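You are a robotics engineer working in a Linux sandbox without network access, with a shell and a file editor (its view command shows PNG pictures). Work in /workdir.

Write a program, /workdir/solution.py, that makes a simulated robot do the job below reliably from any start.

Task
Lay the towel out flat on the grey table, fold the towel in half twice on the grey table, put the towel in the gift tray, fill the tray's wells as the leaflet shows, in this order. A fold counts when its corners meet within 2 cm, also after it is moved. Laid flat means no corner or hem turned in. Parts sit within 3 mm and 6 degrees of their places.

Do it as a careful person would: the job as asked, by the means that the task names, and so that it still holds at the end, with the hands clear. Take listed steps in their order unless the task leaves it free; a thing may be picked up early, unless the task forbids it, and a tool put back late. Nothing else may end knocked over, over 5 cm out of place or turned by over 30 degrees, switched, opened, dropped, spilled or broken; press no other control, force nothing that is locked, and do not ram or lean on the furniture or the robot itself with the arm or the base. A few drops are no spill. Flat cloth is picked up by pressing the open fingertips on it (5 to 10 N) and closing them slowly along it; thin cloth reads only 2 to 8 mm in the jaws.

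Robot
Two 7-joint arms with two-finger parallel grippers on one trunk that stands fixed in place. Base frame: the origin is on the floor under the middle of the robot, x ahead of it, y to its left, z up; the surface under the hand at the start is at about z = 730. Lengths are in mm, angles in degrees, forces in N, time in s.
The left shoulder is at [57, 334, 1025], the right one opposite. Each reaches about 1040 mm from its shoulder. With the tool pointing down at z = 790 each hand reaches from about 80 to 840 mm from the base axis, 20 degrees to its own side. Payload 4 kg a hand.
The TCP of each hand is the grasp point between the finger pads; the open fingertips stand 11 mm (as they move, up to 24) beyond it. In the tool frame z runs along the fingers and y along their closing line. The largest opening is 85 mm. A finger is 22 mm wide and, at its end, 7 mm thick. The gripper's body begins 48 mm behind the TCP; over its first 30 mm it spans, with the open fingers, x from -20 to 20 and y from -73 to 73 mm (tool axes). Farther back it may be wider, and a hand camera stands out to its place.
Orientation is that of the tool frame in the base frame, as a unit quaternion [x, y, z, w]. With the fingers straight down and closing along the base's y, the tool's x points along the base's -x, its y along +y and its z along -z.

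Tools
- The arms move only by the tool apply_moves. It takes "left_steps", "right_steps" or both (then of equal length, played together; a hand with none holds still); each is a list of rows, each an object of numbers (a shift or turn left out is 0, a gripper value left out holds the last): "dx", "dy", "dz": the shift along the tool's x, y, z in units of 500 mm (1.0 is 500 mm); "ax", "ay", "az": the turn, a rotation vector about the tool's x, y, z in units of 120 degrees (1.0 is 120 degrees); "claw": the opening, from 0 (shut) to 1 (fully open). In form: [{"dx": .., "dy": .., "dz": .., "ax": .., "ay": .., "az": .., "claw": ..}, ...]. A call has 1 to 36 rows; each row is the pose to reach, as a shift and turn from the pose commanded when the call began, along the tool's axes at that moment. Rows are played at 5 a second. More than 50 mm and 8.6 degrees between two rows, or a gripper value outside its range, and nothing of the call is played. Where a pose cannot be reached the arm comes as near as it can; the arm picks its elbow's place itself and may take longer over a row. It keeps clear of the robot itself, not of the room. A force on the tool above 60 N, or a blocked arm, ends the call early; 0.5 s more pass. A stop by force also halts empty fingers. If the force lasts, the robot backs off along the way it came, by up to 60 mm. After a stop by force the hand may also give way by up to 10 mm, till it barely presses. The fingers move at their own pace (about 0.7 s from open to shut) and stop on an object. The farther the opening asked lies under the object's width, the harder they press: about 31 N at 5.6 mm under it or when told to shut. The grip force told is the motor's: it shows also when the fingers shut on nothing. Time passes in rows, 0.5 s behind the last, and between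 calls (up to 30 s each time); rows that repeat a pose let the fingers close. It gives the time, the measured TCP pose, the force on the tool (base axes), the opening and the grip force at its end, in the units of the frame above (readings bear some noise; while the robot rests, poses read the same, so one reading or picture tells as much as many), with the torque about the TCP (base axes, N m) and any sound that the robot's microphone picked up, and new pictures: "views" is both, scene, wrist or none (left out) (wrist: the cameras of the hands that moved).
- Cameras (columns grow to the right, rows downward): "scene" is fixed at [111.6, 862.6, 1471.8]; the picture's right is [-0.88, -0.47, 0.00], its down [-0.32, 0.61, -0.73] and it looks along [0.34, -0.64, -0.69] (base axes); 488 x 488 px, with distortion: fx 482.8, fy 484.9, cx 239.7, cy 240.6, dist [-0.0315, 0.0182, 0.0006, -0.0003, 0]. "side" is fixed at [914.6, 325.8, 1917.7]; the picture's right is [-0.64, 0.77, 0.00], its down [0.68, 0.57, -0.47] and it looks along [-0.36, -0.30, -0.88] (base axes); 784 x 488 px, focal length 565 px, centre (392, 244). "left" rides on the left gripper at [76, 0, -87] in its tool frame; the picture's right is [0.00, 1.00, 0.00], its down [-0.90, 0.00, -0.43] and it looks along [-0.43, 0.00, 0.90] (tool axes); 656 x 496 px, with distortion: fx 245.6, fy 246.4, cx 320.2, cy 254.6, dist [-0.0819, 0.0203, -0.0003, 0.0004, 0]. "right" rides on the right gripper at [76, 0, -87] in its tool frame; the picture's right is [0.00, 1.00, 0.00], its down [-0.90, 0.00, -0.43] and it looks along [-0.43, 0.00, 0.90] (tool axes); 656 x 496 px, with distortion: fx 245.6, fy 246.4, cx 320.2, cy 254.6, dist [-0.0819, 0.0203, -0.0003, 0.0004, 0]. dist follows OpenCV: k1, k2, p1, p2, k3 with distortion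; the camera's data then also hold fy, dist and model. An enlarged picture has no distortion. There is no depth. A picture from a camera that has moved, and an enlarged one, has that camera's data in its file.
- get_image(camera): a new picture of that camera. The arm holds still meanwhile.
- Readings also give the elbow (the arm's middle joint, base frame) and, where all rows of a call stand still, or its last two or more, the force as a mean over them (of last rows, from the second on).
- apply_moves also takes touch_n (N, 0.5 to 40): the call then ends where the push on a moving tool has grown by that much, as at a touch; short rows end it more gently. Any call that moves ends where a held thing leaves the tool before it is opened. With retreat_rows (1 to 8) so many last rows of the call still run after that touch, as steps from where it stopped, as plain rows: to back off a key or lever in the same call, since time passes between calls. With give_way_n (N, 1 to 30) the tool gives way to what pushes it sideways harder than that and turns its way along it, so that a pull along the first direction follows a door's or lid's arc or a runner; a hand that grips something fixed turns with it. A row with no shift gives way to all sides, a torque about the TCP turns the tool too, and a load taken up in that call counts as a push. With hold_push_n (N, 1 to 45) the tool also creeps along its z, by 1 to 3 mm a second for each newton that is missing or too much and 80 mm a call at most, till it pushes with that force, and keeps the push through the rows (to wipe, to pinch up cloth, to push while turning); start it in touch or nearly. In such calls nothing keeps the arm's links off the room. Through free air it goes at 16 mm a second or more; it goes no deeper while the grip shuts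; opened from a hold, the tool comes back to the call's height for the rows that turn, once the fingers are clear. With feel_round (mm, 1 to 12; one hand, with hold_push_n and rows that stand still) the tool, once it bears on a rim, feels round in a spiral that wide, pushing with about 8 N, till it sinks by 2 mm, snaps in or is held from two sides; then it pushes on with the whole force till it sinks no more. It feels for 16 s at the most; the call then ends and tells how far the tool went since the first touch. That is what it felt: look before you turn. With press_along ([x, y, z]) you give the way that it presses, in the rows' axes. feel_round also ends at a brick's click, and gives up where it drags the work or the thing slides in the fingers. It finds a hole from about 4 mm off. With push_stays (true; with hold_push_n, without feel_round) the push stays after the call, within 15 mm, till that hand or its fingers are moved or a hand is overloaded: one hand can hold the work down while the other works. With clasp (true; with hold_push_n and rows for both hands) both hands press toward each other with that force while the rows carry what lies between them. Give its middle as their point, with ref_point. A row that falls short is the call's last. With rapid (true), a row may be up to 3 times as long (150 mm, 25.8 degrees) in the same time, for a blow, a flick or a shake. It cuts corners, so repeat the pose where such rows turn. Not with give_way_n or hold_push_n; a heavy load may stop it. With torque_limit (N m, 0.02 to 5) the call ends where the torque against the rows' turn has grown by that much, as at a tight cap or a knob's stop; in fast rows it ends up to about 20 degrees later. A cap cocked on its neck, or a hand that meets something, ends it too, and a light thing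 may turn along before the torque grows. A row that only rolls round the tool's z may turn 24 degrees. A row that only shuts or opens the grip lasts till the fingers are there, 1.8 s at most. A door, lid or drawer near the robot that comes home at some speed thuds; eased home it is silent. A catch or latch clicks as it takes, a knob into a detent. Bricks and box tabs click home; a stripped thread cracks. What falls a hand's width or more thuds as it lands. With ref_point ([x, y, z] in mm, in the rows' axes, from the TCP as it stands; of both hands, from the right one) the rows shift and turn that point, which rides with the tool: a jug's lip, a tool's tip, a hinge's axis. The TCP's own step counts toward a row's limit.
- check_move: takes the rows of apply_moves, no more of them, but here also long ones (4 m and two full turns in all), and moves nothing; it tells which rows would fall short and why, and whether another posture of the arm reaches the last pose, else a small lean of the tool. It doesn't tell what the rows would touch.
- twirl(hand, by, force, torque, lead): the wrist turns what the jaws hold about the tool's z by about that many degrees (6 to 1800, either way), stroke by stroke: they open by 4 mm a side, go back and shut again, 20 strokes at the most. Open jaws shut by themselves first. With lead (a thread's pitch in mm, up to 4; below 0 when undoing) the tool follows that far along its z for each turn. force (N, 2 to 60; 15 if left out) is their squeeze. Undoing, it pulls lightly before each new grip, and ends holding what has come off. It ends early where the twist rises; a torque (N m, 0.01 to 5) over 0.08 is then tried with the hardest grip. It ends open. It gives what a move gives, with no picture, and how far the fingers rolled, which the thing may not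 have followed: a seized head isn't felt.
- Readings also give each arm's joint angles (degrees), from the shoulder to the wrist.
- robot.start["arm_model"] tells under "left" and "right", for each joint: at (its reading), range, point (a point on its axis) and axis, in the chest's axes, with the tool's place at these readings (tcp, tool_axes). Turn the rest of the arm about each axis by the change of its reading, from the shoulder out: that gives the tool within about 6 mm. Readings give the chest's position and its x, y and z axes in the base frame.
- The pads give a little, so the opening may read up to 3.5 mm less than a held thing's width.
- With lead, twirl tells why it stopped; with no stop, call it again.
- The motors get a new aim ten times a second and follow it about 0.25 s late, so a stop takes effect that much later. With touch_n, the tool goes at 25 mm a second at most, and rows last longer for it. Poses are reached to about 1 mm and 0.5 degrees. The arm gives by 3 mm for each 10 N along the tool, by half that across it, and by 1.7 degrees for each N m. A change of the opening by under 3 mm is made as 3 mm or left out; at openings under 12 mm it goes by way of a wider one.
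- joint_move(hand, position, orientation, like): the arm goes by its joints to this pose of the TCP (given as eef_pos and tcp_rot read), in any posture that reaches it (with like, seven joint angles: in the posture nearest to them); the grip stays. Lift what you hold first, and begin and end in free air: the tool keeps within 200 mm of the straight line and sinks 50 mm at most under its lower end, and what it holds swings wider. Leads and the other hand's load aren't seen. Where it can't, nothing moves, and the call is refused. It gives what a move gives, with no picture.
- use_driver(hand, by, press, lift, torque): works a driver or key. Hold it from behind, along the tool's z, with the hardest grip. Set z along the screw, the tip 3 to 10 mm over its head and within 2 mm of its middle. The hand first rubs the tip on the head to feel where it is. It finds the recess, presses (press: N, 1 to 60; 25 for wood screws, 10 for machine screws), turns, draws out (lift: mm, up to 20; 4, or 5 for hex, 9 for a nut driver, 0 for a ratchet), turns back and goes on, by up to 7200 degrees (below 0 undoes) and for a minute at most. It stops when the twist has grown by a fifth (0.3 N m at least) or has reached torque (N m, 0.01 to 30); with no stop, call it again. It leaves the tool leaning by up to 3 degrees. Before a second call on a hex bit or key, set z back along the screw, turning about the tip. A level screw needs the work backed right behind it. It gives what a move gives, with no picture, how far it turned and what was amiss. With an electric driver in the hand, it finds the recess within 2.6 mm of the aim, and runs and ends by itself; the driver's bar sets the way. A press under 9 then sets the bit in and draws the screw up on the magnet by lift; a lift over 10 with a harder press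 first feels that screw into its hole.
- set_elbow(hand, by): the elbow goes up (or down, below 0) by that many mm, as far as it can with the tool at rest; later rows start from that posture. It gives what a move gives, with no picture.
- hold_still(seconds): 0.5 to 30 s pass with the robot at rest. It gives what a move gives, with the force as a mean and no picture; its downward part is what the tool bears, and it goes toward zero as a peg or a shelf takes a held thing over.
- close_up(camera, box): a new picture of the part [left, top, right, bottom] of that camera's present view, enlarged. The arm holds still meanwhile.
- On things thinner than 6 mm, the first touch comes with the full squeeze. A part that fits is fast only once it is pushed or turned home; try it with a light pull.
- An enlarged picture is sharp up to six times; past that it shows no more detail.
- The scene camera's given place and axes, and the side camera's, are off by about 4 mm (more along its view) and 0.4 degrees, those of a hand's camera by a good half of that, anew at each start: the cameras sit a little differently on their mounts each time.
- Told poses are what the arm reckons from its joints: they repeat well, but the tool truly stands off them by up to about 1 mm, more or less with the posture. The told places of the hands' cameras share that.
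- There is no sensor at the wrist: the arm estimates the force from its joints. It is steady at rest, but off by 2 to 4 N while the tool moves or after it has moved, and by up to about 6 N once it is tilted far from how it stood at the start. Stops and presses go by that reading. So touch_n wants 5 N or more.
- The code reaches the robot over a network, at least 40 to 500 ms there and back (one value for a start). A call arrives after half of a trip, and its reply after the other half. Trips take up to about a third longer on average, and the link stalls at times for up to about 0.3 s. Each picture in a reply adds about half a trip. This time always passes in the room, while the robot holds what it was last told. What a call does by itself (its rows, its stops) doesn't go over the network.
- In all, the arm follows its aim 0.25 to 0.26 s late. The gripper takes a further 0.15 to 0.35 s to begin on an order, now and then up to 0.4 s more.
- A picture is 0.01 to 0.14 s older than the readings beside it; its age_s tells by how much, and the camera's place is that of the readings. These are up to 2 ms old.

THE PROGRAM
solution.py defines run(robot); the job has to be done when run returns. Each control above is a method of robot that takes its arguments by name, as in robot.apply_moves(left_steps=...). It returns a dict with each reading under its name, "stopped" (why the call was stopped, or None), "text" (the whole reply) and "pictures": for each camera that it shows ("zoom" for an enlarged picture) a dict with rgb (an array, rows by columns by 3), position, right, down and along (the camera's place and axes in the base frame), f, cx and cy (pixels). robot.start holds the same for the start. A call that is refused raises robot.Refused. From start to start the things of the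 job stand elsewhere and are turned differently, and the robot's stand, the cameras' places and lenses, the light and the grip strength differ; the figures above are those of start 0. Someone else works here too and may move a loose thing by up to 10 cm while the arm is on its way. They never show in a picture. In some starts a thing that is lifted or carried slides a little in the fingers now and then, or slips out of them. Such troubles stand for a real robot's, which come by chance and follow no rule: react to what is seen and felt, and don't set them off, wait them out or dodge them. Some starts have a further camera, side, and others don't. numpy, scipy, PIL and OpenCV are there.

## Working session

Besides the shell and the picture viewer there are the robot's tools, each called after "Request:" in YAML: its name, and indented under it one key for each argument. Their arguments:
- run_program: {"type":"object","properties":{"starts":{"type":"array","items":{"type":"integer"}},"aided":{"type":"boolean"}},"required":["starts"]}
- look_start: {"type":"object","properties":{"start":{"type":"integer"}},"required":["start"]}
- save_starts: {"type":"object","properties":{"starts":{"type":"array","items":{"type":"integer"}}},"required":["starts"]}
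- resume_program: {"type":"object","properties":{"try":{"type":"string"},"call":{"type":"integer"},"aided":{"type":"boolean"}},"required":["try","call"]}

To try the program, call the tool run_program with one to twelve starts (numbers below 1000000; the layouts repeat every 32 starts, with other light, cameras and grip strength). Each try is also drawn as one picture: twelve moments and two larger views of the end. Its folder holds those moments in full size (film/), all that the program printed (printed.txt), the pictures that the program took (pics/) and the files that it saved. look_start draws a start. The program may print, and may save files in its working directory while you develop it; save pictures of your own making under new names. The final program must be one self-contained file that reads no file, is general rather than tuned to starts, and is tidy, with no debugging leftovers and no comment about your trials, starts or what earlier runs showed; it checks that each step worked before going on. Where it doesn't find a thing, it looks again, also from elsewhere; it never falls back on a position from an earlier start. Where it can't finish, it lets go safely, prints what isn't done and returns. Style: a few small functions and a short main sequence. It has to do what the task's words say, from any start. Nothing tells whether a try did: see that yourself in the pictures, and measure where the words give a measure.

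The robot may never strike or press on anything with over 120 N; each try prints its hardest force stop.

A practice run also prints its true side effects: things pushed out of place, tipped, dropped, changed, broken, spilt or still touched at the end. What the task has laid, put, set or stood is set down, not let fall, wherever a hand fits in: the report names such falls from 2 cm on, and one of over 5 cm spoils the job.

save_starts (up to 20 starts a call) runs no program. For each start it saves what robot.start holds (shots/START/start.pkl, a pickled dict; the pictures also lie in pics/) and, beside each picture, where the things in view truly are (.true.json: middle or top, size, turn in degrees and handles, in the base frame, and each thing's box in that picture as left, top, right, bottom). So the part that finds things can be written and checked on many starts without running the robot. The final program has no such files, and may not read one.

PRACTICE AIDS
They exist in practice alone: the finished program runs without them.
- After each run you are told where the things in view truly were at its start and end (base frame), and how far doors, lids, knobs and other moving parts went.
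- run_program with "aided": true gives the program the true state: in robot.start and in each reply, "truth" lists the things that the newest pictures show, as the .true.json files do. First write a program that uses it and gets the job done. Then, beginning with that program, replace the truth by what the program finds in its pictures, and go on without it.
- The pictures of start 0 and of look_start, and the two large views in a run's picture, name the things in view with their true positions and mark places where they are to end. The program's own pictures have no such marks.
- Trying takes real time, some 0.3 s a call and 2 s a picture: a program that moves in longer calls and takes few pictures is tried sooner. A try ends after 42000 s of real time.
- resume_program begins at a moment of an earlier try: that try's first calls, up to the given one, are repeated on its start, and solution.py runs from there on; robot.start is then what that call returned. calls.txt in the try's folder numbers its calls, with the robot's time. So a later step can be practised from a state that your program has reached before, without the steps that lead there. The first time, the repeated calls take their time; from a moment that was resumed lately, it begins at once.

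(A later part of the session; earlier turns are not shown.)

View /workdir/dev/m.jpg

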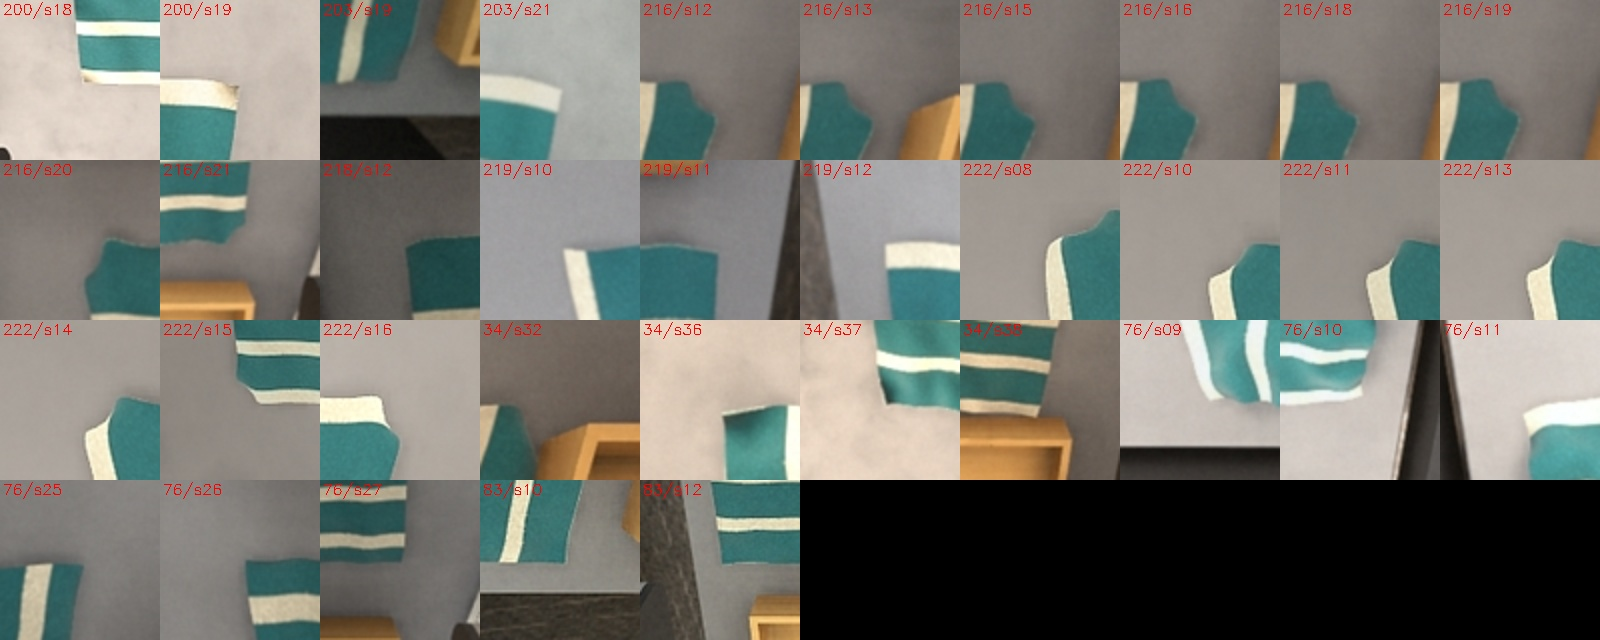

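```bash
cd /workdir; ls; wc -l src/*.py; cat dev/build.sh dev/mkt.sh dev/mkq.sh
```

```text
dev
m.jpg
pics
runs
shots
solution.py
src
start0
  338 src/a_core.py
  118 src/b_site.py
  640 src/c_cloth.py
  150 src/d_seeparts.py
  343 src/e_parts.py
   32 src/f_main.py
 1621 total
#!/bin/bash
# build.sh main.py [nodebug]
cd /workdir; cat src/a_core.py src/b_site.py src/c_cloth.py src/d_seeparts.py src/e_parts.py $1 > solution.py
[ -z "$2" ] && cat dev/dbg.py >> solution.py
python3 -c "import ast;ast.parse(open('solution.py').read())"
#!/bin/bash
# towel-only build: mkt.sh attempts passes
cd /workdir; sed "s/, \"filling the wells\": fill_wells//; s/range(8)/range(${1:-3})/" src/f_main.py > dev/cur.py; dev/build.sh dev/cur.py; sed -i "s/for _ in range(40):/for _ in range(${2:-40}):/" solution.py
#!/bin/bash
cd /workdir; (cat dev/qh.py dev/$1; echo "$2") > dev/cur.py; dev/build.sh dev/cur.py
```

```bash
cd /workdir; cat src/a_core.py
```

```text
"""Lays the towel out, folds it twice, puts it in the gift tray and fills the tray's wells.

Lengths are in mm and angles in degrees, in the base frame. A pose is the array
[x, y, z, yaw, lean along x, lean along y] of a hand whose fingers point down; its
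place is that of the shut fingertips.
"""
import itertools

import cv2
import numpy as np
from scipy import ndimage, optimize
from scipy.spatial.transform import Rotation

BOTH = ("left", "right")
OTHER = {"left": "right", "right": "left"}
SIDE = {"left": 1, "right": -1}
SHOULDER = {"left": np.array([57, 334, 1025]), "right": np.array([57, -334, 1025])}
REACH = (265, 722)           # from the shoulder to the wrist's middle
UPPER_ARM, FOREARM, WRIST_BEND = 420, 314, 113
TIP = 24.5                   # from the TCP to the shut fingertips
WRIST = 310 + TIP            # from the wrist's middle to the shut fingertips
CAMERA = (76, 87 + TIP)      # a hand's camera stands this far beside and behind them
FINGER = ((13, (41, 52), 100), (15, (41, 72), 62), (21, (41, 76), 45))   # half width, y span, z from the camera
ELBOW_UP = [0, 20, 0, 80, 0, 80, 0]
TABLE, LEAFLET_TOP = 730, 995
X, Y = np.array([1., 0.]), np.array([0., 1.])


class Failed(Exception):
    """A step did not work out."""


# ---------------------------------------------------------------- geometry

def unit(v):
    return np.asarray(v, float) / max(np.linalg.norm(v), 1e-9)


def length(v):
    return np.linalg.norm(v, axis=-1)


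def heading(angle):
    return np.array([np.cos(np.radians(angle)), np.sin(np.radians(angle))])


def bearing(v):
    return np.degrees(np.arctan2(v[1], v[0]))


def across(v):
    return np.array([-v[1], v[0]])


def turning(angle):
    return np.array([heading(angle), heading(angle + 90)]).T


def nearest(angle, to, period=360):
    """The angle, less whole periods, that is nearest to another."""
    return to + (angle - to + period / 2) % period - period / 2


def pose(xy, z, yaw=0., lean=(0., 0.)):
    return np.array([xy[0], xy[1], z, yaw, lean[0], lean[1]], float)


def shifted(p, xy=(0, 0), z=0):
    return p + pose(xy, z)


def leaning(lean):
    return Rotation.from_rotvec([lean[1], -lean[0], 0], degrees=True)


def axes(p):
    """The tool's x, y and z at a pose, as columns."""
    turn = leaning(p[4:]) * Rotation.from_euler("z", p[3], degrees=True)
    return turn.as_matrix() @ np.diag([-1., 1., -1.])


def reaches(hand, p):
    """Whether the arm gets to a pose with its elbow up and its wrist not bent to the limit."""
    wrist = p[:3] - WRIST * axes(p)[:, 2] - SHOULDER[hand]
    out, far = length(wrist[:2]), length(wrist)
    if out < REACH[0] or far > REACH[1]:
        return False
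    slope = np.arctan2(wrist[2], out) - np.arccos((FOREARM ** 2 + far ** 2 - UPPER_ARM ** 2) / (2 * FOREARM * far))
    return np.append(np.cos(slope) * unit(wrist[:2]), np.sin(slope)) @ axes(p)[:, 2] > np.cos(np.radians(WRIST_BEND))


def in_reach(hand, p, way=None):
    """The pose, leaning no more than the arm needs to get there (along a given way, or radially)."""
    way = unit(p[:2] - SHOULDER[hand][:2]) if way is None else way
    leans = (p + pose((0, 0), 0, 0, way * angle) for angle in sorted(range(-44, 45, 2), key=abs))
    return next((q for q in leans if reaches(hand, q)), p)


def easy_yaw(hand, xy):
    """The yaw in the middle of the wrist's range, with the camera facing away from the shoulder."""
    return bearing(np.subtract(xy[:2], SHOULDER[hand][:2])) + 180 * SIDE[hand]


def maximise(score, start, step):
    options = {"initial_simplex": np.vstack([start, start + step * np.eye(len(start))]), "xatol": .02, "maxfev": 400}
    return optimize.minimize(lambda v: -score(v), start, method="Nelder-Mead", options=options).x


# ---------------------------------------------------------------- pictures

def project(cam, points):
    """Pixels of points in a picture."""
    v = np.asarray(points, float) - cam["position"]
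    depth = np.maximum(v @ cam["along"], 1)
    x, y = v @ cam["right"] / depth, v @ cam["down"] / depth
    k1, k2 = cam.get("dist", (0, 0))[:2]
    r2 = x * x + y * y
    gain = 1 + k1 * r2 + k2 * r2 * r2
    return np.stack([cam["cx"] + cam["f"] * gain * x, cam["cy"] + cam.get("fy", cam["f"]) * gain * y], -1)


def shades(cam, image, xy, z):
    """Values of an image made from a picture, at places on a level plane."""
    pixel = project(cam, np.column_stack([xy, np.broadcast_to(z, len(xy))]))
    return ndimage.map_coordinates(image, pixel.T[::-1], order=1, mode="nearest")


def past_fingers(cam):
    """The pixels of a hand's picture that its open fingers leave free."""
    free = np.ones(cam["rgb"].shape[:2], np.uint8)
    tool = np.array([[0, -.9, -.43], [1, 0, 0], [0, -.43, .9]]) @ [cam["right"], cam["down"], cam["along"]]
    for side in (1, -1):
        finger = [(x * half - CAMERA[0], y * side, z) for half, ys, z in FINGER for x in (1, -1) for y in ys]
        cv2.fillConvexPoly(free, cv2.convexHull(project(cam, cam["position"] + finger @ tool).astype(np.int32)), 0)
    return free


class Plan:
    """A picture as seen from straight above on a level plane; columns run along x, rows along y."""

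    def __init__(self, cam, low, high, z, scale=1.):
        self.cam, self.low, self.z, self.scale = cam, np.asarray(low, float), z, scale
        x, y = np.meshgrid(*(np.arange(a, b, 1 / scale) for a, b in zip(low, high)))
        self.xy = np.dstack([x, y])
        pixel = project(cam, np.dstack([x, y, np.full_like(x, z)])).astype(np.float32)
        self.rgb = cv2.remap(cam["rgb"], pixel, None, cv2.INTER_LINEAR, borderMode=cv2.BORDER_REPLICATE)
        self.seen = cv2.remap(past_fingers(cam), pixel, None, cv2.INTER_NEAREST) > 0

    def places(self, pixels):
        return self.low + np.reshape(pixels, (-1, 2)) / self.scale

    def shows_whole(self, patch):
        return not (morph(np.pad(patch, 1), cv2.MORPH_DILATE, 2) & ~np.pad(self.seen, 1)).any()

    def at(self, image, xy):
        """Values of an image of this plan at places."""
        pixel = (np.asarray(xy) - self.low) * self.scale
        return ndimage.map_coordinates(image.astype(np.float32), [pixel[..., 1], pixel[..., 0]], order=1)


def tints(rgb, grey=None):
    """Log brightness, and the log of red and blue over green, all against the table's grey."""
    r, g, b = np.moveaxis(np.log(blurred(rgb, .8) + 6), -1, 0)
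    maps = np.array([g, r - g, b - g])
    if grey is None:
        grey = (abs(maps[1]) < .3) & (abs(maps[2]) < .3) & (g > np.log(50))
    return maps - np.median(maps[:, grey], axis=1)[:, None, None]


def blurred(image, sigma):
    return cv2.GaussianBlur(image.astype(np.float32), (0, 0), sigma)


def disc(radius):
    return cv2.getStructuringElement(cv2.MORPH_ELLIPSE, (2 * int(radius) + 1,) * 2)


def morph(image, operation, radius):
    if image.dtype == bool:
        return cv2.morphologyEx(image.astype(np.uint8), operation, disc(radius)) > 0
    return cv2.morphologyEx(image, operation, disc(radius))


def blobs(mask, least=1):
    """The connected patches of a mask, largest first."""
    count, labels, stats, _ = cv2.connectedComponentsWithStats(mask.astype(np.uint8))
    order = sorted(range(1, count), key=lambda i: -stats[i, cv2.CC_STAT_AREA])
    return [labels == i for i in order[:12] if stats[i, cv2.CC_STAT_AREA] >= least]


def outline(mask):
    found, _ = cv2.findContours(mask.astype(np.uint8), cv2.RETR_EXTERNAL, cv2.CHAIN_APPROX_NONE)
    return max(found, key=cv2.contourArea)[:, 0]


# ---------------------------------------------------------------- the robot

class Hands:
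    """Moves the two hands through poses and takes pictures with their cameras."""

    def __init__(self, robot):
        self.robot, self.now = robot, robot.start
        self.aim, self.lens = {}, {}
        self.free_to = np.inf                    # beyond this x the leaflet may stand
        for hand in BOTH:
            wrist_turn = SIDE[hand] * self.now[hand + "_joint angles"][6]
            self.aim[hand] = self.measured(hand, easy_yaw(hand, self.now[hand + "_eef_pos"]) - wrist_turn)

    def untwist(self):
        """Brings arms whose shoulders have wound backward into the usual posture."""
        for hand in BOTH:
            swing, bend = self.now[hand + "_joint angles"][:2]
            if bend < 0 or abs(swing) > 110:
                self.lift([hand], max(1, TABLE + 340 - self.aim[hand][2]))
                place = [400, float(np.clip(self.aim[hand][1] * SIDE[hand], 300, 650) * SIDE[hand]), TABLE + 380]
                try:
                    self.now = self.robot.joint_move(hand=hand, position=place, orientation=[1, 0, 0, 0], like=ELBOW_UP)
                except self.robot.Refused as refusal:
                    print(f"The {hand} arm keeps its posture: {refusal}")
                self.aim[hand] = self.measured(hand, 180 * SIDE[hand])

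    def measured(self, hand, near_yaw):
        turn = Rotation.from_quat(self.now[hand + "_tcp_rot"])
        z = turn.apply([0, 0, 1])
        lean = unit(z[:2]) * np.degrees(np.arccos(np.clip(-z[2], -1, 1)))
        yaw = bearing((leaning(lean).inv() * turn).apply([-1, 0, 0]))
        return np.array([*(self.now[hand + "_eef_pos"] + TIP * z), nearest(yaw, near_yaw), *lean])

    def width(self, hand):
        return self.now[hand + "_width"]

    def force(self, hand):
        return np.array(self.now[hand + "_contact_force"])

    def move(self, ways, step=45, claw=None, wait=0, **options):
        """Leads hands through their lists of poses in step; returns why they stopped early, or None."""
        ways = {hand: np.vstack([self.aim[hand], way]) for hand, way in ways.items()}
        rows = {hand: [] for hand in ways}
        for k in range(1, max(map(len, ways.values()), default=0)):
            legs = [way[k] - way[k - 1] for way in ways.values()]
            count = max(max(length(d[:3]) / step, length(d[3:]) / 8) for d in legs)
            for hand, way in ways.items():
                rows[hand] += list(np.linspace(way[k - 1], way[k], max(1, int(np.ceil(count))) + 1)[1:])
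        rows = {hand: part + part[-1:] * wait for hand, part in rows.items()}
        for first in range(0, max(map(len, rows.values()), default=0), 36):
            stopped = self.play({hand: part[first:first + 36] for hand, part in rows.items()}, claw, options)
            if stopped:
                return stopped

    def play(self, rows, claw, options):
        steps = {hand + "_steps": [self.row(hand, *aim) for aim in zip(part, np.broadcast_to(claw, len(part)))]
                 for hand, part in rows.items()}
        try:
            self.now = self.robot.apply_moves(**steps, **options)
        except self.robot.Refused as refusal:
            return f"refused: {refusal}"
        reached = {hand: self.measured(hand, (self.aim[hand][3] + part[-1][3]) / 2) for hand, part in rows.items()}
        off = [reached[hand] - part[-1] for hand, part in rows.items()]
        short = any(length(d[:3]) > 12 or length(d[3:]) > 4 for d in off)
        astray = self.now["stopped"] or short or "hold_push_n" in options
        self.aim.update(reached if astray else {hand: part[-1] for hand, part in rows.items()})
        return self.now["stopped"] or ("fell short" if short else None)

    def row(self, hand, p, claw):
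        frame = axes(self.aim[hand])
        shift = frame.T @ (p[:3] - self.aim[hand][:3] - TIP * (axes(p) - frame)[:, 2]) / 500
        turn = Rotation.from_matrix(frame.T @ axes(p)).as_rotvec(degrees=True) / 120
        row = dict(zip(("dx", "dy", "dz", "ax", "ay", "az"), map(float, [*shift, *turn])))
        return row if claw is None else {**row, "claw": min(1., float(claw) / 85)}

    def grip(self, which, claw):
        """Opens or shuts the fingers and waits till they stand still."""
        self.move({hand: self.aim[hand] for hand in which}, claw=claw, wait=3)
        for _ in range(3):
            before = [self.width(hand) for hand in which]
            if all(abs(width - claw) < 4 for width in before):
                return
            self.move({hand: self.aim[hand] for hand in which})
            if np.allclose(before, [self.width(hand) for hand in which], atol=.5):
                return

    def lift(self, which, by, **options):
        return self.move({hand: in_reach(hand, shifted(self.aim[hand], z=by)) for hand in which}, **options)

    def out_of_way(self, hand, y):
        """The goal, if it needs one, that takes the other hand clear of a hand at this y."""
        other = OTHER[hand]
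        aside = in_reach(other, pose((380, y + 420 * SIDE[other]), TABLE + 290, 180 * SIDE[other]))
        return {other: aside} if (self.aim[other][1] - y) * SIDE[other] < 380 else {}

    def travel(self, goals, height=TABLE + 110, claw=None):
        """Up to a safe height, over to the goals and down to them; a hand with no goal stands aside."""
        if len(goals) == 1:
            (hand, goal), = goals.items()
            goals = {**goals, **self.out_of_way(hand, goal[1])}
        ways = {}
        for hand, goal in goals.items():
            start, safe = self.aim[hand], height
            if max(start[0], goal[0]) > self.free_to and abs(goal[1] - start[1]) > 90:
                safe = max(height, LEAFLET_TOP + 20)
            ways[hand] = [in_reach(hand, shifted(end, z=max(0, safe - end[2]))) for end in (start, goal)] + [goal]
        stopped = self.move(ways, claw=claw)
        if stopped and length(self.aim["left"][:2] - self.aim["right"][:2]) < 350:
            self.part()
            return self.move({hand: way[1:] for hand, way in ways.items()}, claw=claw)
        return stopped

    def part(self):
        """Takes hands that are in each other's way up and toward their own sides."""
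        self.move({hand: [shifted(self.aim[hand], by * SIDE[hand] * Y, 40) for by in (0, 90)] for hand in BOTH})

    def look(self, hand, low, high, height, z=TABLE, turn=0, aside=0):
        """An enlarged picture of a rectangle from a camera this high above the table."""
        self.untwist()
        yaw = 180 * SIDE[hand] + turn
        xy = np.add(low, high) / 2 + (CAMERA[0] - .15 * height) * heading(yaw) + aside
        self.travel({hand: in_reach(hand, pose(xy, TABLE + height - CAMERA[1], yaw))}, claw=85)
        return self.zoom(hand, low, high, z)

    def picture(self, hand):
        cam = self.robot.get_image(camera=hand)["pictures"][hand]
        self.lens[hand] = cam, self.measured(hand, 0)
        return cam

    def zoom(self, hand, low, high, z):
        """An enlarged picture of a level rectangle."""
        if hand not in self.lens:
            self.picture(hand)
        cam, then = self.lens[hand]
        here = self.measured(hand, 0)
        corners = np.array([[x, y, z] for x in (low[0], high[0]) for y in (low[1], high[1])])
        pixels = project(cam, (corners - here[:3]) @ axes(here) @ axes(then).T + then[:3])
        size = np.array(cam["rgb"].shape[1::-1])
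        half = size * min(.5, max(np.ptp(pixels, axis=0) / size) / 2)
        middle = np.clip((pixels.min(0) + pixels.max(0)) / 2, half, size - half)
        box = [int(v) for v in (*(middle - half), *(middle + half))]
        return self.robot.close_up(camera=hand, box=box)["pictures"]["zoom"]
```

```bash
cd /workdir; sed -n 1,420p src/c_cloth.py
```

```text
# ---------------------------------------------------------------- seeing the towel

TOWEL = np.array([293, 410])
CORNERS = np.array([[-1, -1], [1, -1], [1, 1], [-1, 1]])


class Towel:
    """The towel's outline on a level plane."""

    def __init__(self, cam, low, high, z=TABLE + 3):
        self.plan = Plan(cam, low, high, z)
        maps = tints(self.plan.rgb)
        self.teal = morph((maps[1] < -.3) & (maps[2] > -.25) & self.plan.seen, cv2.MORPH_OPEN, 1)
        bodies = blobs(morph(self.teal, cv2.MORPH_CLOSE, 11), 3000)
        self.mask = None
        if bodies:
            self.trace(bodies[0], maps)

    def trace(self, body, maps):
        """Adds the pale stripes and hems to the teal body."""
        around = morph(body, cv2.MORPH_DILATE, 30)
        table = ~morph(body, cv2.MORPH_DILATE, 12) & (abs(maps[1:]) < .2).all(0)
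        _, red, blue = (image - blurred(image * table, 20) / (blurred(table, 20) + 1e-6) for image in maps)
        narrow = morph(maps[0], cv2.MORPH_TOPHAT, 12)
        stripes = (narrow > .13) & (maps[0] > .12) | (narrow - blue > .17) & (blue < -.05) & (narrow > .03)
        mask = around & ((red < -.17) & (blue > -.25) | stripes & (blue > -.35) & (red < .15))
        mask = morph(morph(mask, cv2.MORPH_CLOSE, 3), cv2.MORPH_OPEN, 2) | morph(body, cv2.MORPH_ERODE, 4)
        self.body, self.mask = body, ndimage.binary_fill_holes(blobs(mask)[0])
        self.ring = self.plan.places(outline(self.mask))
        self.middle = self.plan.xy[self.mask].mean(0)
        self.share = self.mask.sum() / TOWEL.prod()
        dy, dx = np.gradient(blurred(self.teal, 1.5))
        ways = (dx + 1j * dy) ** 2 * morph(self.mask, cv2.MORPH_ERODE, 5)
        self.grain = [blurred(part, 7) for part in (ways.real, ways.imag, abs(ways))]

    def spot(self, site, tip, along, depth):
        """Where to pinch close to a tip so that both fingers, closing across a way, bear on cloth."""
        grid = np.dstack(np.meshgrid(np.arange(-34, 35), np.arange(-34, 35)))
        patch = (abs(grid @ along) < 13) & (abs(grid @ across(along)) < 31)
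        cover = cv2.filter2D(self.mask.astype(np.float32), -1, patch / patch.sum())
        x, y = np.moveaxis(self.plan.xy, -1, 0)
        free = self.mask & (x > site.near + 15) & (x < site.far) & (y > site.right + 28 + 22 * abs(along[0]))
        merit = cover - .008 * abs(length(self.plan.xy - tip) - depth) + 9 * free
        return self.plan.xy.reshape(-1, 2)[merit.argmax()]

    def tips(self):
        return cv2.approxPolyDP(cv2.convexHull(self.ring.astype(np.float32)), 5, True)[:, 0].astype(float)

    def hem_share(self, tips):
        """How much of the line between two tips the stripes meet squarely, as they do a long hem that lies on top."""
        along = unit(tips[1] - tips[0])
        band = np.linspace(*tips, 40)[:, None] + np.outer(np.arange(-24, 25, 6), across(along))
        real, imag, total = (self.plan.at(image, band) for image in self.grain)
        return (((real - 1j * imag) * (along @ (1, 1j)) ** 2).real > .75 * total + .001).any(1).mean()

    def corners(self):
        """Where the sides of a four-sided outline meet, from the near right corner on by the far right one."""
        frame = turning(nearest(cv2.minAreaRect(self.ring.astype(np.float32))[2], 0, 90))
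        corners = []
        for signs in CORNERS:
            local = self.ring @ frame * signs
            away, lines = local.max(0) - local, []
            for k in (0, 1):
                side = (away[:, k] > np.maximum(away[:, 1 - k], 15)) & (away[:, k] < 100) & (away[:, 1 - k] < 70)
                lines.append(cv2.fitLine(self.ring[side].astype(np.float32), cv2.DIST_L1, 0, .01, .01).reshape(2, 2)
                             if side.sum() > 10 else np.array([frame[:, k], self.middle]))
            normals = np.array([across(way) for way, _ in lines])
            corners.append(np.linalg.lstsq(normals, [n @ line[1] for n, line in zip(normals, lines)], rcond=None)[0])
        return np.array(corners)

    def blunt(self):
        """How far the outline stays from each corner."""
        return np.array([length(self.ring - corner).min() for corner in self.corners()])

    def is_oblong(self, size, under, over, sharp=12):
        """Whether the outline has four sharp corners and sides of about these lengths."""
        corners = self.corners()
        excess = length(corners - np.roll(corners, -1, 0)) - np.tile(size, 2)
        return (excess > -np.resize(under, 4)).all() and excess.max() < over and self.blunt().max() < sharp

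    def box(self):
        """The corners of the least rectangle round the teal body, in the same order."""
        box = cv2.boxPoints(cv2.minAreaRect(self.plan.xy[self.body].astype(np.float32)))
        return box[(box @ CORNERS.T).argmax(0)]

    def has_flap(self):
        """Whether part of a packet's top is turned back, so that its stripes cross the others."""
        _, along = sides_at(self.box(), 0)
        real, imag, total = (image[morph(self.body, cv2.MORPH_ERODE, 8)] for image in self.grain)
        return total[((real - 1j * imag) * (along @ (1, 1j)) ** 2).real < 0].sum() > .12 * total.sum()


def see_towel(hands, site, height=430, turn=0):
    """The towel on the table, looked for farther afield if it is not where it is worked on."""
    for wider, aside in ((0, 0), (90, 0), (90, 220)):
        low, high = (site.near - 20, site.right - 30 + aside), (site.far + 30 + wider, site.right + 550 + aside)
        towel = Towel(hands.look("left" if low[1] > -275 else "right", low, high, height, turn=turn), low, high)
        if towel.mask is not None:
            return towel
    raise Failed("the towel was not found on the table")


def two_views(hands, site):
    """The towel as seen with the hand turned both ways, which evens out how its camera is mounted."""
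    return [see_towel(hands, site, 480, turn) for turn in (-90, 90)]


def sides_at(corners, k):
    """The ways from a near corner along the hem and along the side edge."""
    return unit(corners[3 - k] - corners[k]), unit(corners[k ^ 1] - corners[k])


def shortfall(hands, corners, k, z=TABLE + 3, slant=0):
    """How far within the side edge a folded towel's top layer ends near a corner, at the hem and a stripe farther on.

    On a whole layer the stripes run square to that edge; where the layer ends, they break off. Seen at a slant
    from outside, a layer that stands up falls shorter. The corner itself, as seen from close by, comes last.
    """
    inward, along = sides_at(corners, k)
    middle = corners[k] + 20 * inward + 28 * along
    hand = "left" if middle[1] > -100 else "right"
    cam = hands.look(hand, middle - 50, middle + 50, 290, z, aside=-290 * slant * inward)
    u, v = np.meshgrid(np.arange(-16, 72, .5), np.arange(-24, 62, .5))
    places, inner = corners[k] + np.outer(v, inward) + np.outer(u, along), (v > 15) & (u > 8)
    red, green = (shades(cam, blurred(cam["rgb"][..., c], .7), places, z).reshape(u.shape) + 6 for c in (0, 1))
    tint = np.log(red / green)
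    teal = morph(tint < np.percentile(tint[inner], (25, 92)).mean(), cv2.MORPH_OPEN, 1)
    side = np.percentile(np.where(teal, v, v.max()).min(0)[u[0] > 12], 20)
    hem = np.median(np.where(teal, u, u.max()).min(1)[v[:, 0] > side + 15])
    dv, du = np.gradient(blurred(red, 1.5) / np.ptp(np.percentile(red[inner], (25, 92))))
    broken = ndimage.binary_opening((abs(dv) > np.maximum(abs(du), .08)) & (u > hem - 9), np.ones((1, 9)))
    shorts = [v[broken & part].max(initial=side) - side for part in (u < hem + 20, u > hem + 24)]
    return *shorts, corners[k] + side * inward + hem * along


def best_tips(towel, side):
    """The two tips that likeliest end a long hem, rather on a given side, and how much of that hem shows.

    Where no hem shows, they are the tips farthest apart.
    """
    pairs = [np.array(tips) for tips in itertools.combinations(towel.tips(), 2)]
    spans = np.array([length(first - second) for first, second in pairs])
    shown = np.array([towel.hem_share(tips) for tips in pairs]) * (spans > 240)
    sides = (np.mean(pairs, axis=1) - towel.middle) @ side
    k = np.argmax(np.minimum(shown, .8) - abs(spans - 405) / 400 + sides / 3000 - (shown < .4))
    return (pairs[k], shown[k]) if shown[k] >= .4 else (pairs[spans.argmax()], 0)


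# ---------------------------------------------------------------- handling the towel

LEFT_HAND_LIMIT = -475       # the left hand works in a tray whose middle is no farther right than this
PATIENCE = 2400              # s, after which the towel is not spread again


def on_cloth(hand, xy, up, yaw, lean=(0, 0)):
    """The pose with both fingertips this far above the table; it leans only across their closing line."""
    p = in_reach(hand, pose(xy, TABLE + up, yaw, lean), heading(yaw))
    return shifted(p, z=6 * np.sin(np.radians(length(p[4:]))))


def pair_of(first, second, up, bound_for=None):
    """Poses for the hands at two places, closing across the line between them; back to back if these are close."""
    out, y = unit(first - second), (first + (second if bound_for is None else bound_for))[1]
    if (out[1] if abs(out[1]) > .35 else out[0] * y) < 0:
        first, second, out = second, first, -out
    span, poses = length(first - second), {}
    for hand, xy, way in (("left", first, -out), ("right", second, out)):
        easy = easy_yaw(hand, xy)
        yaw = nearest(bearing(way), easy)
        if span > 240 or abs(yaw - easy) > 165:
            yaw = nearest(yaw, easy + (nearest(bearing(out), 90) - 90) / 2, 180)
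        poses[hand] = on_cloth(hand, xy, up, yaw, 7 * way * (span < 170))
    return kept_apart(poses)


def kept_apart(poses):
    """The poses, with the nearer hand leaning as well where the farther one's wrist would lean into it."""
    near, far = sorted(BOTH, key=lambda hand: poses[hand][0])
    way = unit(poses[far][:2] - poses[near][:2])
    wrists = {hand: p[:2] - WRIST * axes(p)[:2, 2] for hand, p in poses.items()}
    lean = np.degrees(max(0, 178 - length(wrists[far] - wrists[near])) / WRIST)
    return {**poses, near: poses[near] + pose((0, 0), lean / 10, 0, lean * way)}


def holding(hands):
    return [hand for hand in BOTH if 1 < hands.width(hand) < 15]


def closing(spot, openings, way=0 * X, lower=0):
    """Poses that keep the fingertips on the cloth as they shut or part.

    Where a way is given, the finger on that side rests at the spot and the other one moves, that much lower.
    """
    for k, opening in enumerate(openings):
        short = np.hypot(57, 5.5) - np.sqrt(57 ** 2 - (opening / 2 - 5.5) ** 2)     # parted fingers reach less far
        tilt = lower * min(1 / (opening + 7), .05)
        shift = -way * opening / 2 if way.any() else k % 2 * 1.5 * heading(spot[3])
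        yield spot + pose(shift, -short - tilt * opening / 2, 0, np.degrees(tilt) * way)


def come_down(hands, goals, opening):
    """Sets the parted fingertips down gently; returns whether they got there."""
    ways = {hand: [shifted(goal, z=up) for up in (22, 8, 3, 0)] for hand, goal in goals.items()}
    return not (hands.travel({hand: shifted(goal, z=45) for hand, goal in goals.items()}, claw=opening)
                or hands.move(ways, step=25, wait=2))


def shut_along(hands, spots, openings, scoop):
    hands.play({hand: list(closing(spot, openings, *scoop))[1:] for hand, spot in spots.items()}, openings[1:], {})
    hands.grip(spots, 0)


def pinch(hands, spots, opening=48, *scoop, thickest=np.inf):
    """Presses the fingertips on the cloth and shuts them slowly; returns whether all these hands hold it.

    Jaws that stay wider apart than the thickest have a layer wedged across them, so they part and shut again.
    """
    if not come_down(hands, {hand: next(closing(spot, [opening], *scoop)) for hand, spot in spots.items()}, opening):
        return False
    shut_along(hands, spots, np.linspace(opening, 0, opening // 4 + 1), scoop)
    for wide in (28, 36, 44):
        wedged = {hand: spot for hand, spot in spots.items() if hands.width(hand) > thickest}
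        if wedged:
            shut_along(hands, wedged, [*range(8, wide, 4), *range(wide, -1, -4)], scoop)
    return set(spots) <= set(holding(hands))


def let_go(hands, which, opening=40):
    hands.move({hand: hands.aim[hand] for hand in which}, claw=opening)
    hands.lift([hand for hand in which if hands.aim[hand][2] < TABLE + 200], 70, step=25)


def take_tips(hands, site, towel, tips):
    for depth, up in ((0, -1.5), (35, -3)):
        spots = pair_of(*(towel.spot(site, tip, unit(tips[0] - tips[1]), depth) for tip in tips), up)
        if length(spots["left"][:2] - spots["right"][:2]) < 120 or not all(map(reaches, BOTH, spots.values())):
            return False
        if pinch(hands, spots):
            return True
        let_go(hands, BOTH)
    return False


def gap_of(hands):
    return hands.aim["left"][:2] - hands.aim["right"][:2]


def middle_of(hands):
    return (hands.aim["left"][:2] + hands.aim["right"][:2]) / 2


def lead(hands, path, step=25, rigid=False, wait=0):
    """Leads both hands along (middle, height, gap from the right hand to the left one, and maybe a lean along x).

    Led rigidly, they keep their leans along the gap.
    """
    steps, before = [], unit(gap_of(hands))
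    for middle, up, gap, *lean in path:
        poses = {}
        for hand in BOTH:
            yaw = hands.aim[hand][3] + nearest(bearing(gap) - bearing(before), 0)
            own = hands.aim[hand][4:] @ before if rigid else -7 * SIDE[hand] * (length(gap) < 170)
            p = pose(middle + SIDE[hand] * gap / 2, TABLE + up, yaw, sum(lean) * X + own * unit(gap))
            poses[hand] = in_reach(hand, in_reach(hand, p, across(unit(gap))))
        steps.append(kept_apart(poses))
    return hands.move({hand: [poses[hand] for poses in steps] for hand in BOTH}, step=step, wait=wait)


def hang_up(hands, site):
    """Lifts the towel clear of the table, with the hands side by side."""
    gap, middle = gap_of(hands), middle_of(hands)
    turn = nearest(90 - bearing(gap), 0)
    return lead(hands, [(middle + t * (site.middle - middle), 100 + 250 * t, turning(t * turn) @ gap)
                        for t in (0, .33, .67, 1)], 35)


def stretch(hands, most):
    """Parts the hands step by step till the cloth begins to pull."""
    pulls = []
    while length(gap_of(hands)) < most and len(holding(hands)) == 2:
        if hands.move({hand: shifted(hands.aim[hand], 6 * SIDE[hand] * Y) for hand in BOTH}, wait=1):
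            return
        pulls.append((hands.force("right") - hands.force("left"))[1] / 2)
        if pulls[-1] > np.median(pulls) + 2.5:
            return


def lay_down(hands, site, to_edge):
    """Draws the hanging towel out on the table; the hem that hangs over the near edge cannot stay turned in."""
    gap = gap_of(hands)
    y = max(site.middle[1], min(site.right + 50 + gap[1] / 2, 345))
    if to_edge:
        path = ((340, 315, 0, 0), (340, 305, 0, 0), (340, 304, 0, 0), (330, 295, 0, 0), (240, 255, 0, 0),
                (150, 175, 0, 0), (15, 25, 0, -12), (-10, 14, 0, -15))
    else:
        path = ((-25, 320, 0, 0), (-25, 240, 0, 0), (-25, 235, 0, 0), (70, 215, 0, 0), (283, 15, 0, 0), (303, 3, 40, 0))
    return lead(hands, [(np.array([site.near + x, y]), up, gap - slack * Y, lean) for x, up, slack, lean in path], 30)


def trail(hands, site, hand):
    """Lets the towel hang from one hand and lays it down, so that the corner that hung lowest comes to lie bare."""
    way, yaw = -SIDE[hand] * Y, nearest(90, easy_yaw(hand, site.middle), 180)
    path = [in_reach(hand, pose(site.middle + on * way, TABLE + up, yaw))
            for on, up in ((-230, 490), (-215, 420), (-140, 330), (150, 20), (170, 3))]
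    let_go(hands, [OTHER[hand]])
    hands.travel({hand: hands.aim[hand], **hands.out_of_way(hand, path[-1][1])})
    hands.move({hand: path}, step=30)


def set_down(hands, site):
    """Lets go of the towel, lowering it onto the free table first if it hangs."""
    held = holding(hands)
    if any(hands.aim[hand][1] < site.right + 20 for hand in held):
        hands.lift(held, 80, step=20)
        by = site.right + 60 - min(hands.aim[hand][1] for hand in held)
        hands.move({hand: in_reach(hand, pose(hands.aim[hand][:2] + by * Y, *hands.aim[hand][2:4]))
                    for hand in held}, step=20)
    if any(hands.aim[hand][2] > TABLE + 20 for hand in held):
        hands.move({hand: in_reach(hand, pose(np.maximum(hands.aim[hand][:2], (site.near + 60, site.right + 40)),
                                              TABLE + 12, hands.aim[hand][3])) for hand in held}, step=20)
    let_go(hands, BOTH)


def shake_out(hands, site, towel):
    """Takes as few layers as it can at the near left tip and lets the others fall open."""
    tip = max(towel.tips(), key=lambda tip: tip[1] - 2 * tip[0])
    xy = towel.spot(site, tip, Y, 0)
    hand = "left" if xy[1] > -200 else "right"
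    for up in (11, 8.5, 6, 3.5, 1, -2):
        if pinch(hands, {hand: on_cloth(hand, xy, up, nearest(90, easy_yaw(hand, xy), 180))}):
            trail(hands, site, hand)
            break
    set_down(hands, site)


def spread(hands, site, towel, tips, whole_hem):
    """Lifts the towel by two tips, draws them apart and lays it down."""
    if not take_tips(hands, site, towel, tips):
        return shake_out(hands, site, see_towel(hands, site))
    to_edge = whole_hem and (towel.middle - tips[0]) @ across(gap_of(hands)) < 0
    if not hang_up(hands, site):
        stretch(hands, length(gap_of(hands)) + 5 if whole_hem else 445)
    if len(holding(hands)) == 2 and not lay_down(hands, site, to_edge):
        return let_go(hands, BOTH)
    if holding(hands):
        trail(hands, site, min(holding(hands), key=hands.width))
    set_down(hands, site)


def draw_in(hands, site, towel):
    """Slides a towel that hangs over the near edge onto the table, pressing on its far corners."""
    inner = towel.plan.xy[morph(towel.mask, cv2.MORPH_ERODE, 24)]
    spots = np.array([inner[np.argmax(inner @ (1, side))] for side in (.8, -.8)])
    if length(spots[0] - spots[1]) < 150:
        spots = towel.middle + np.array([75 * Y, -75 * Y])
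    goals = spots + np.outer(np.clip(site.far - 42 - spots[:, 0], 5, 140), X)
    path = [pair_of(*spots, up) for up in (30, 15, 5, -2)] + [pair_of(*goals, up) for up in (-2, 15)]
    hands.travel(path[0], TABLE + 60, claw=30)
    hands.move({hand: [step[hand] for step in path[1:]] for hand in BOTH}, step=15)


def on_table(hands, site):
    """A view of the towel, after drawing in what hangs over the near edge."""
    towel = see_towel(hands, site)
    for _ in range(2):
        if towel.ring[:, 0].min() < site.near + 8 and towel.ring[:, 0].max() < site.far - 25:
            draw_in(hands, site, towel)
            towel = see_towel(hands, site)
    return towel


def rub(hands, xy, way, up, openings, higher=0):
    """One finger holds the cloth down at a place while the other one, along a way from it, moves to these openings."""
    spots = {hand: on_cloth(hand, xy, up, nearest(bearing(way) + 90, easy_yaw(hand, xy), 180)) for hand in BOTH}
    hand = min(BOTH, key=lambda hand: (not reaches(hand, spots[hand]), abs(length(xy - SHOULDER[hand][:2]) - 450)))
    path = list(closing(spots[hand], openings, -way, -higher))
    if come_down(hands, {hand: path[0]}, openings[0]):
        hands.play({hand: path[:1] + path + path[-1:] * 2}, [*openings] + 3 * [openings[-1]], {})
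        if openings[-1] < 30:
            hands.move({hand: shifted(path[-1], -6 * way, 4)}, claw=openings[-1] + 12, wait=3)
    hands.lift([hand], 45, step=25)


def smooth_corner(hands, corners, k, up):
    """Sweeps a corner flat that stands up."""
    way = -unit(sum(sides_at(corners, k)))
    rub(hands, corners[k] - 52 * way, way, up, range(4, 60, 5), .7)


def lay_flat(hands, site, afresh):
    """Spreads the towel pass by pass, at least once if afresh, and shakes it out where that leads nowhere."""
    blind = nearly = 0
    for passes in itertools.count():
        towel = on_table(hands, site)
        if towel.is_oblong(TOWEL, 12, 20, sharp=25) and towel.blunt().max() > 6:
            for k in np.flatnonzero(towel.blunt() > 6):
                smooth_corner(hands, towel.corners(), k, -.5)
            towel = see_towel(hands, site)
        if towel.is_oblong(TOWEL, (7, 12), 20, sharp=11) and (passes or not afresh):
            return
        if hands.now["clock"] > PATIENCE:
            raise Failed("the towel would not lie flat and fold evenly")
        tips, shown = best_tips(towel, X if nearly == 2 else -X)
        blind, nearly = 0 if shown else blind + 1, nearly + (towel.share > .85)
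        if blind > 2 or nearly > 4 or towel.is_oblong(TOWEL[::-1] / 2, 25, 35, sharp=20):
            shake_out(hands, site, towel)
            blind = nearly = 0
        else:
            spread(hands, site, towel, tips, shown >= .6 and towel.share > .55 and length(tips[0] - tips[1]) > 340)


def draw_out(hands, way, goal, hang, path, step=18):
    """Lifts the pinched towel till it hangs, and draws it out along a way, the crease to a goal.

    The path gives distances before the goal, with heights. Where the arms meet as they rise, the hands turn lower down.
    Returns whether both hands still hold the towel.
    """
    gap, middle = 1.01 * gap_of(hands), middle_of(hands)
    square = length(gap) * across(way) * np.sign(across(way) @ (unit(gap) + Y / 2))
    turn = nearest(bearing(square) - bearing(gap), 0)
```

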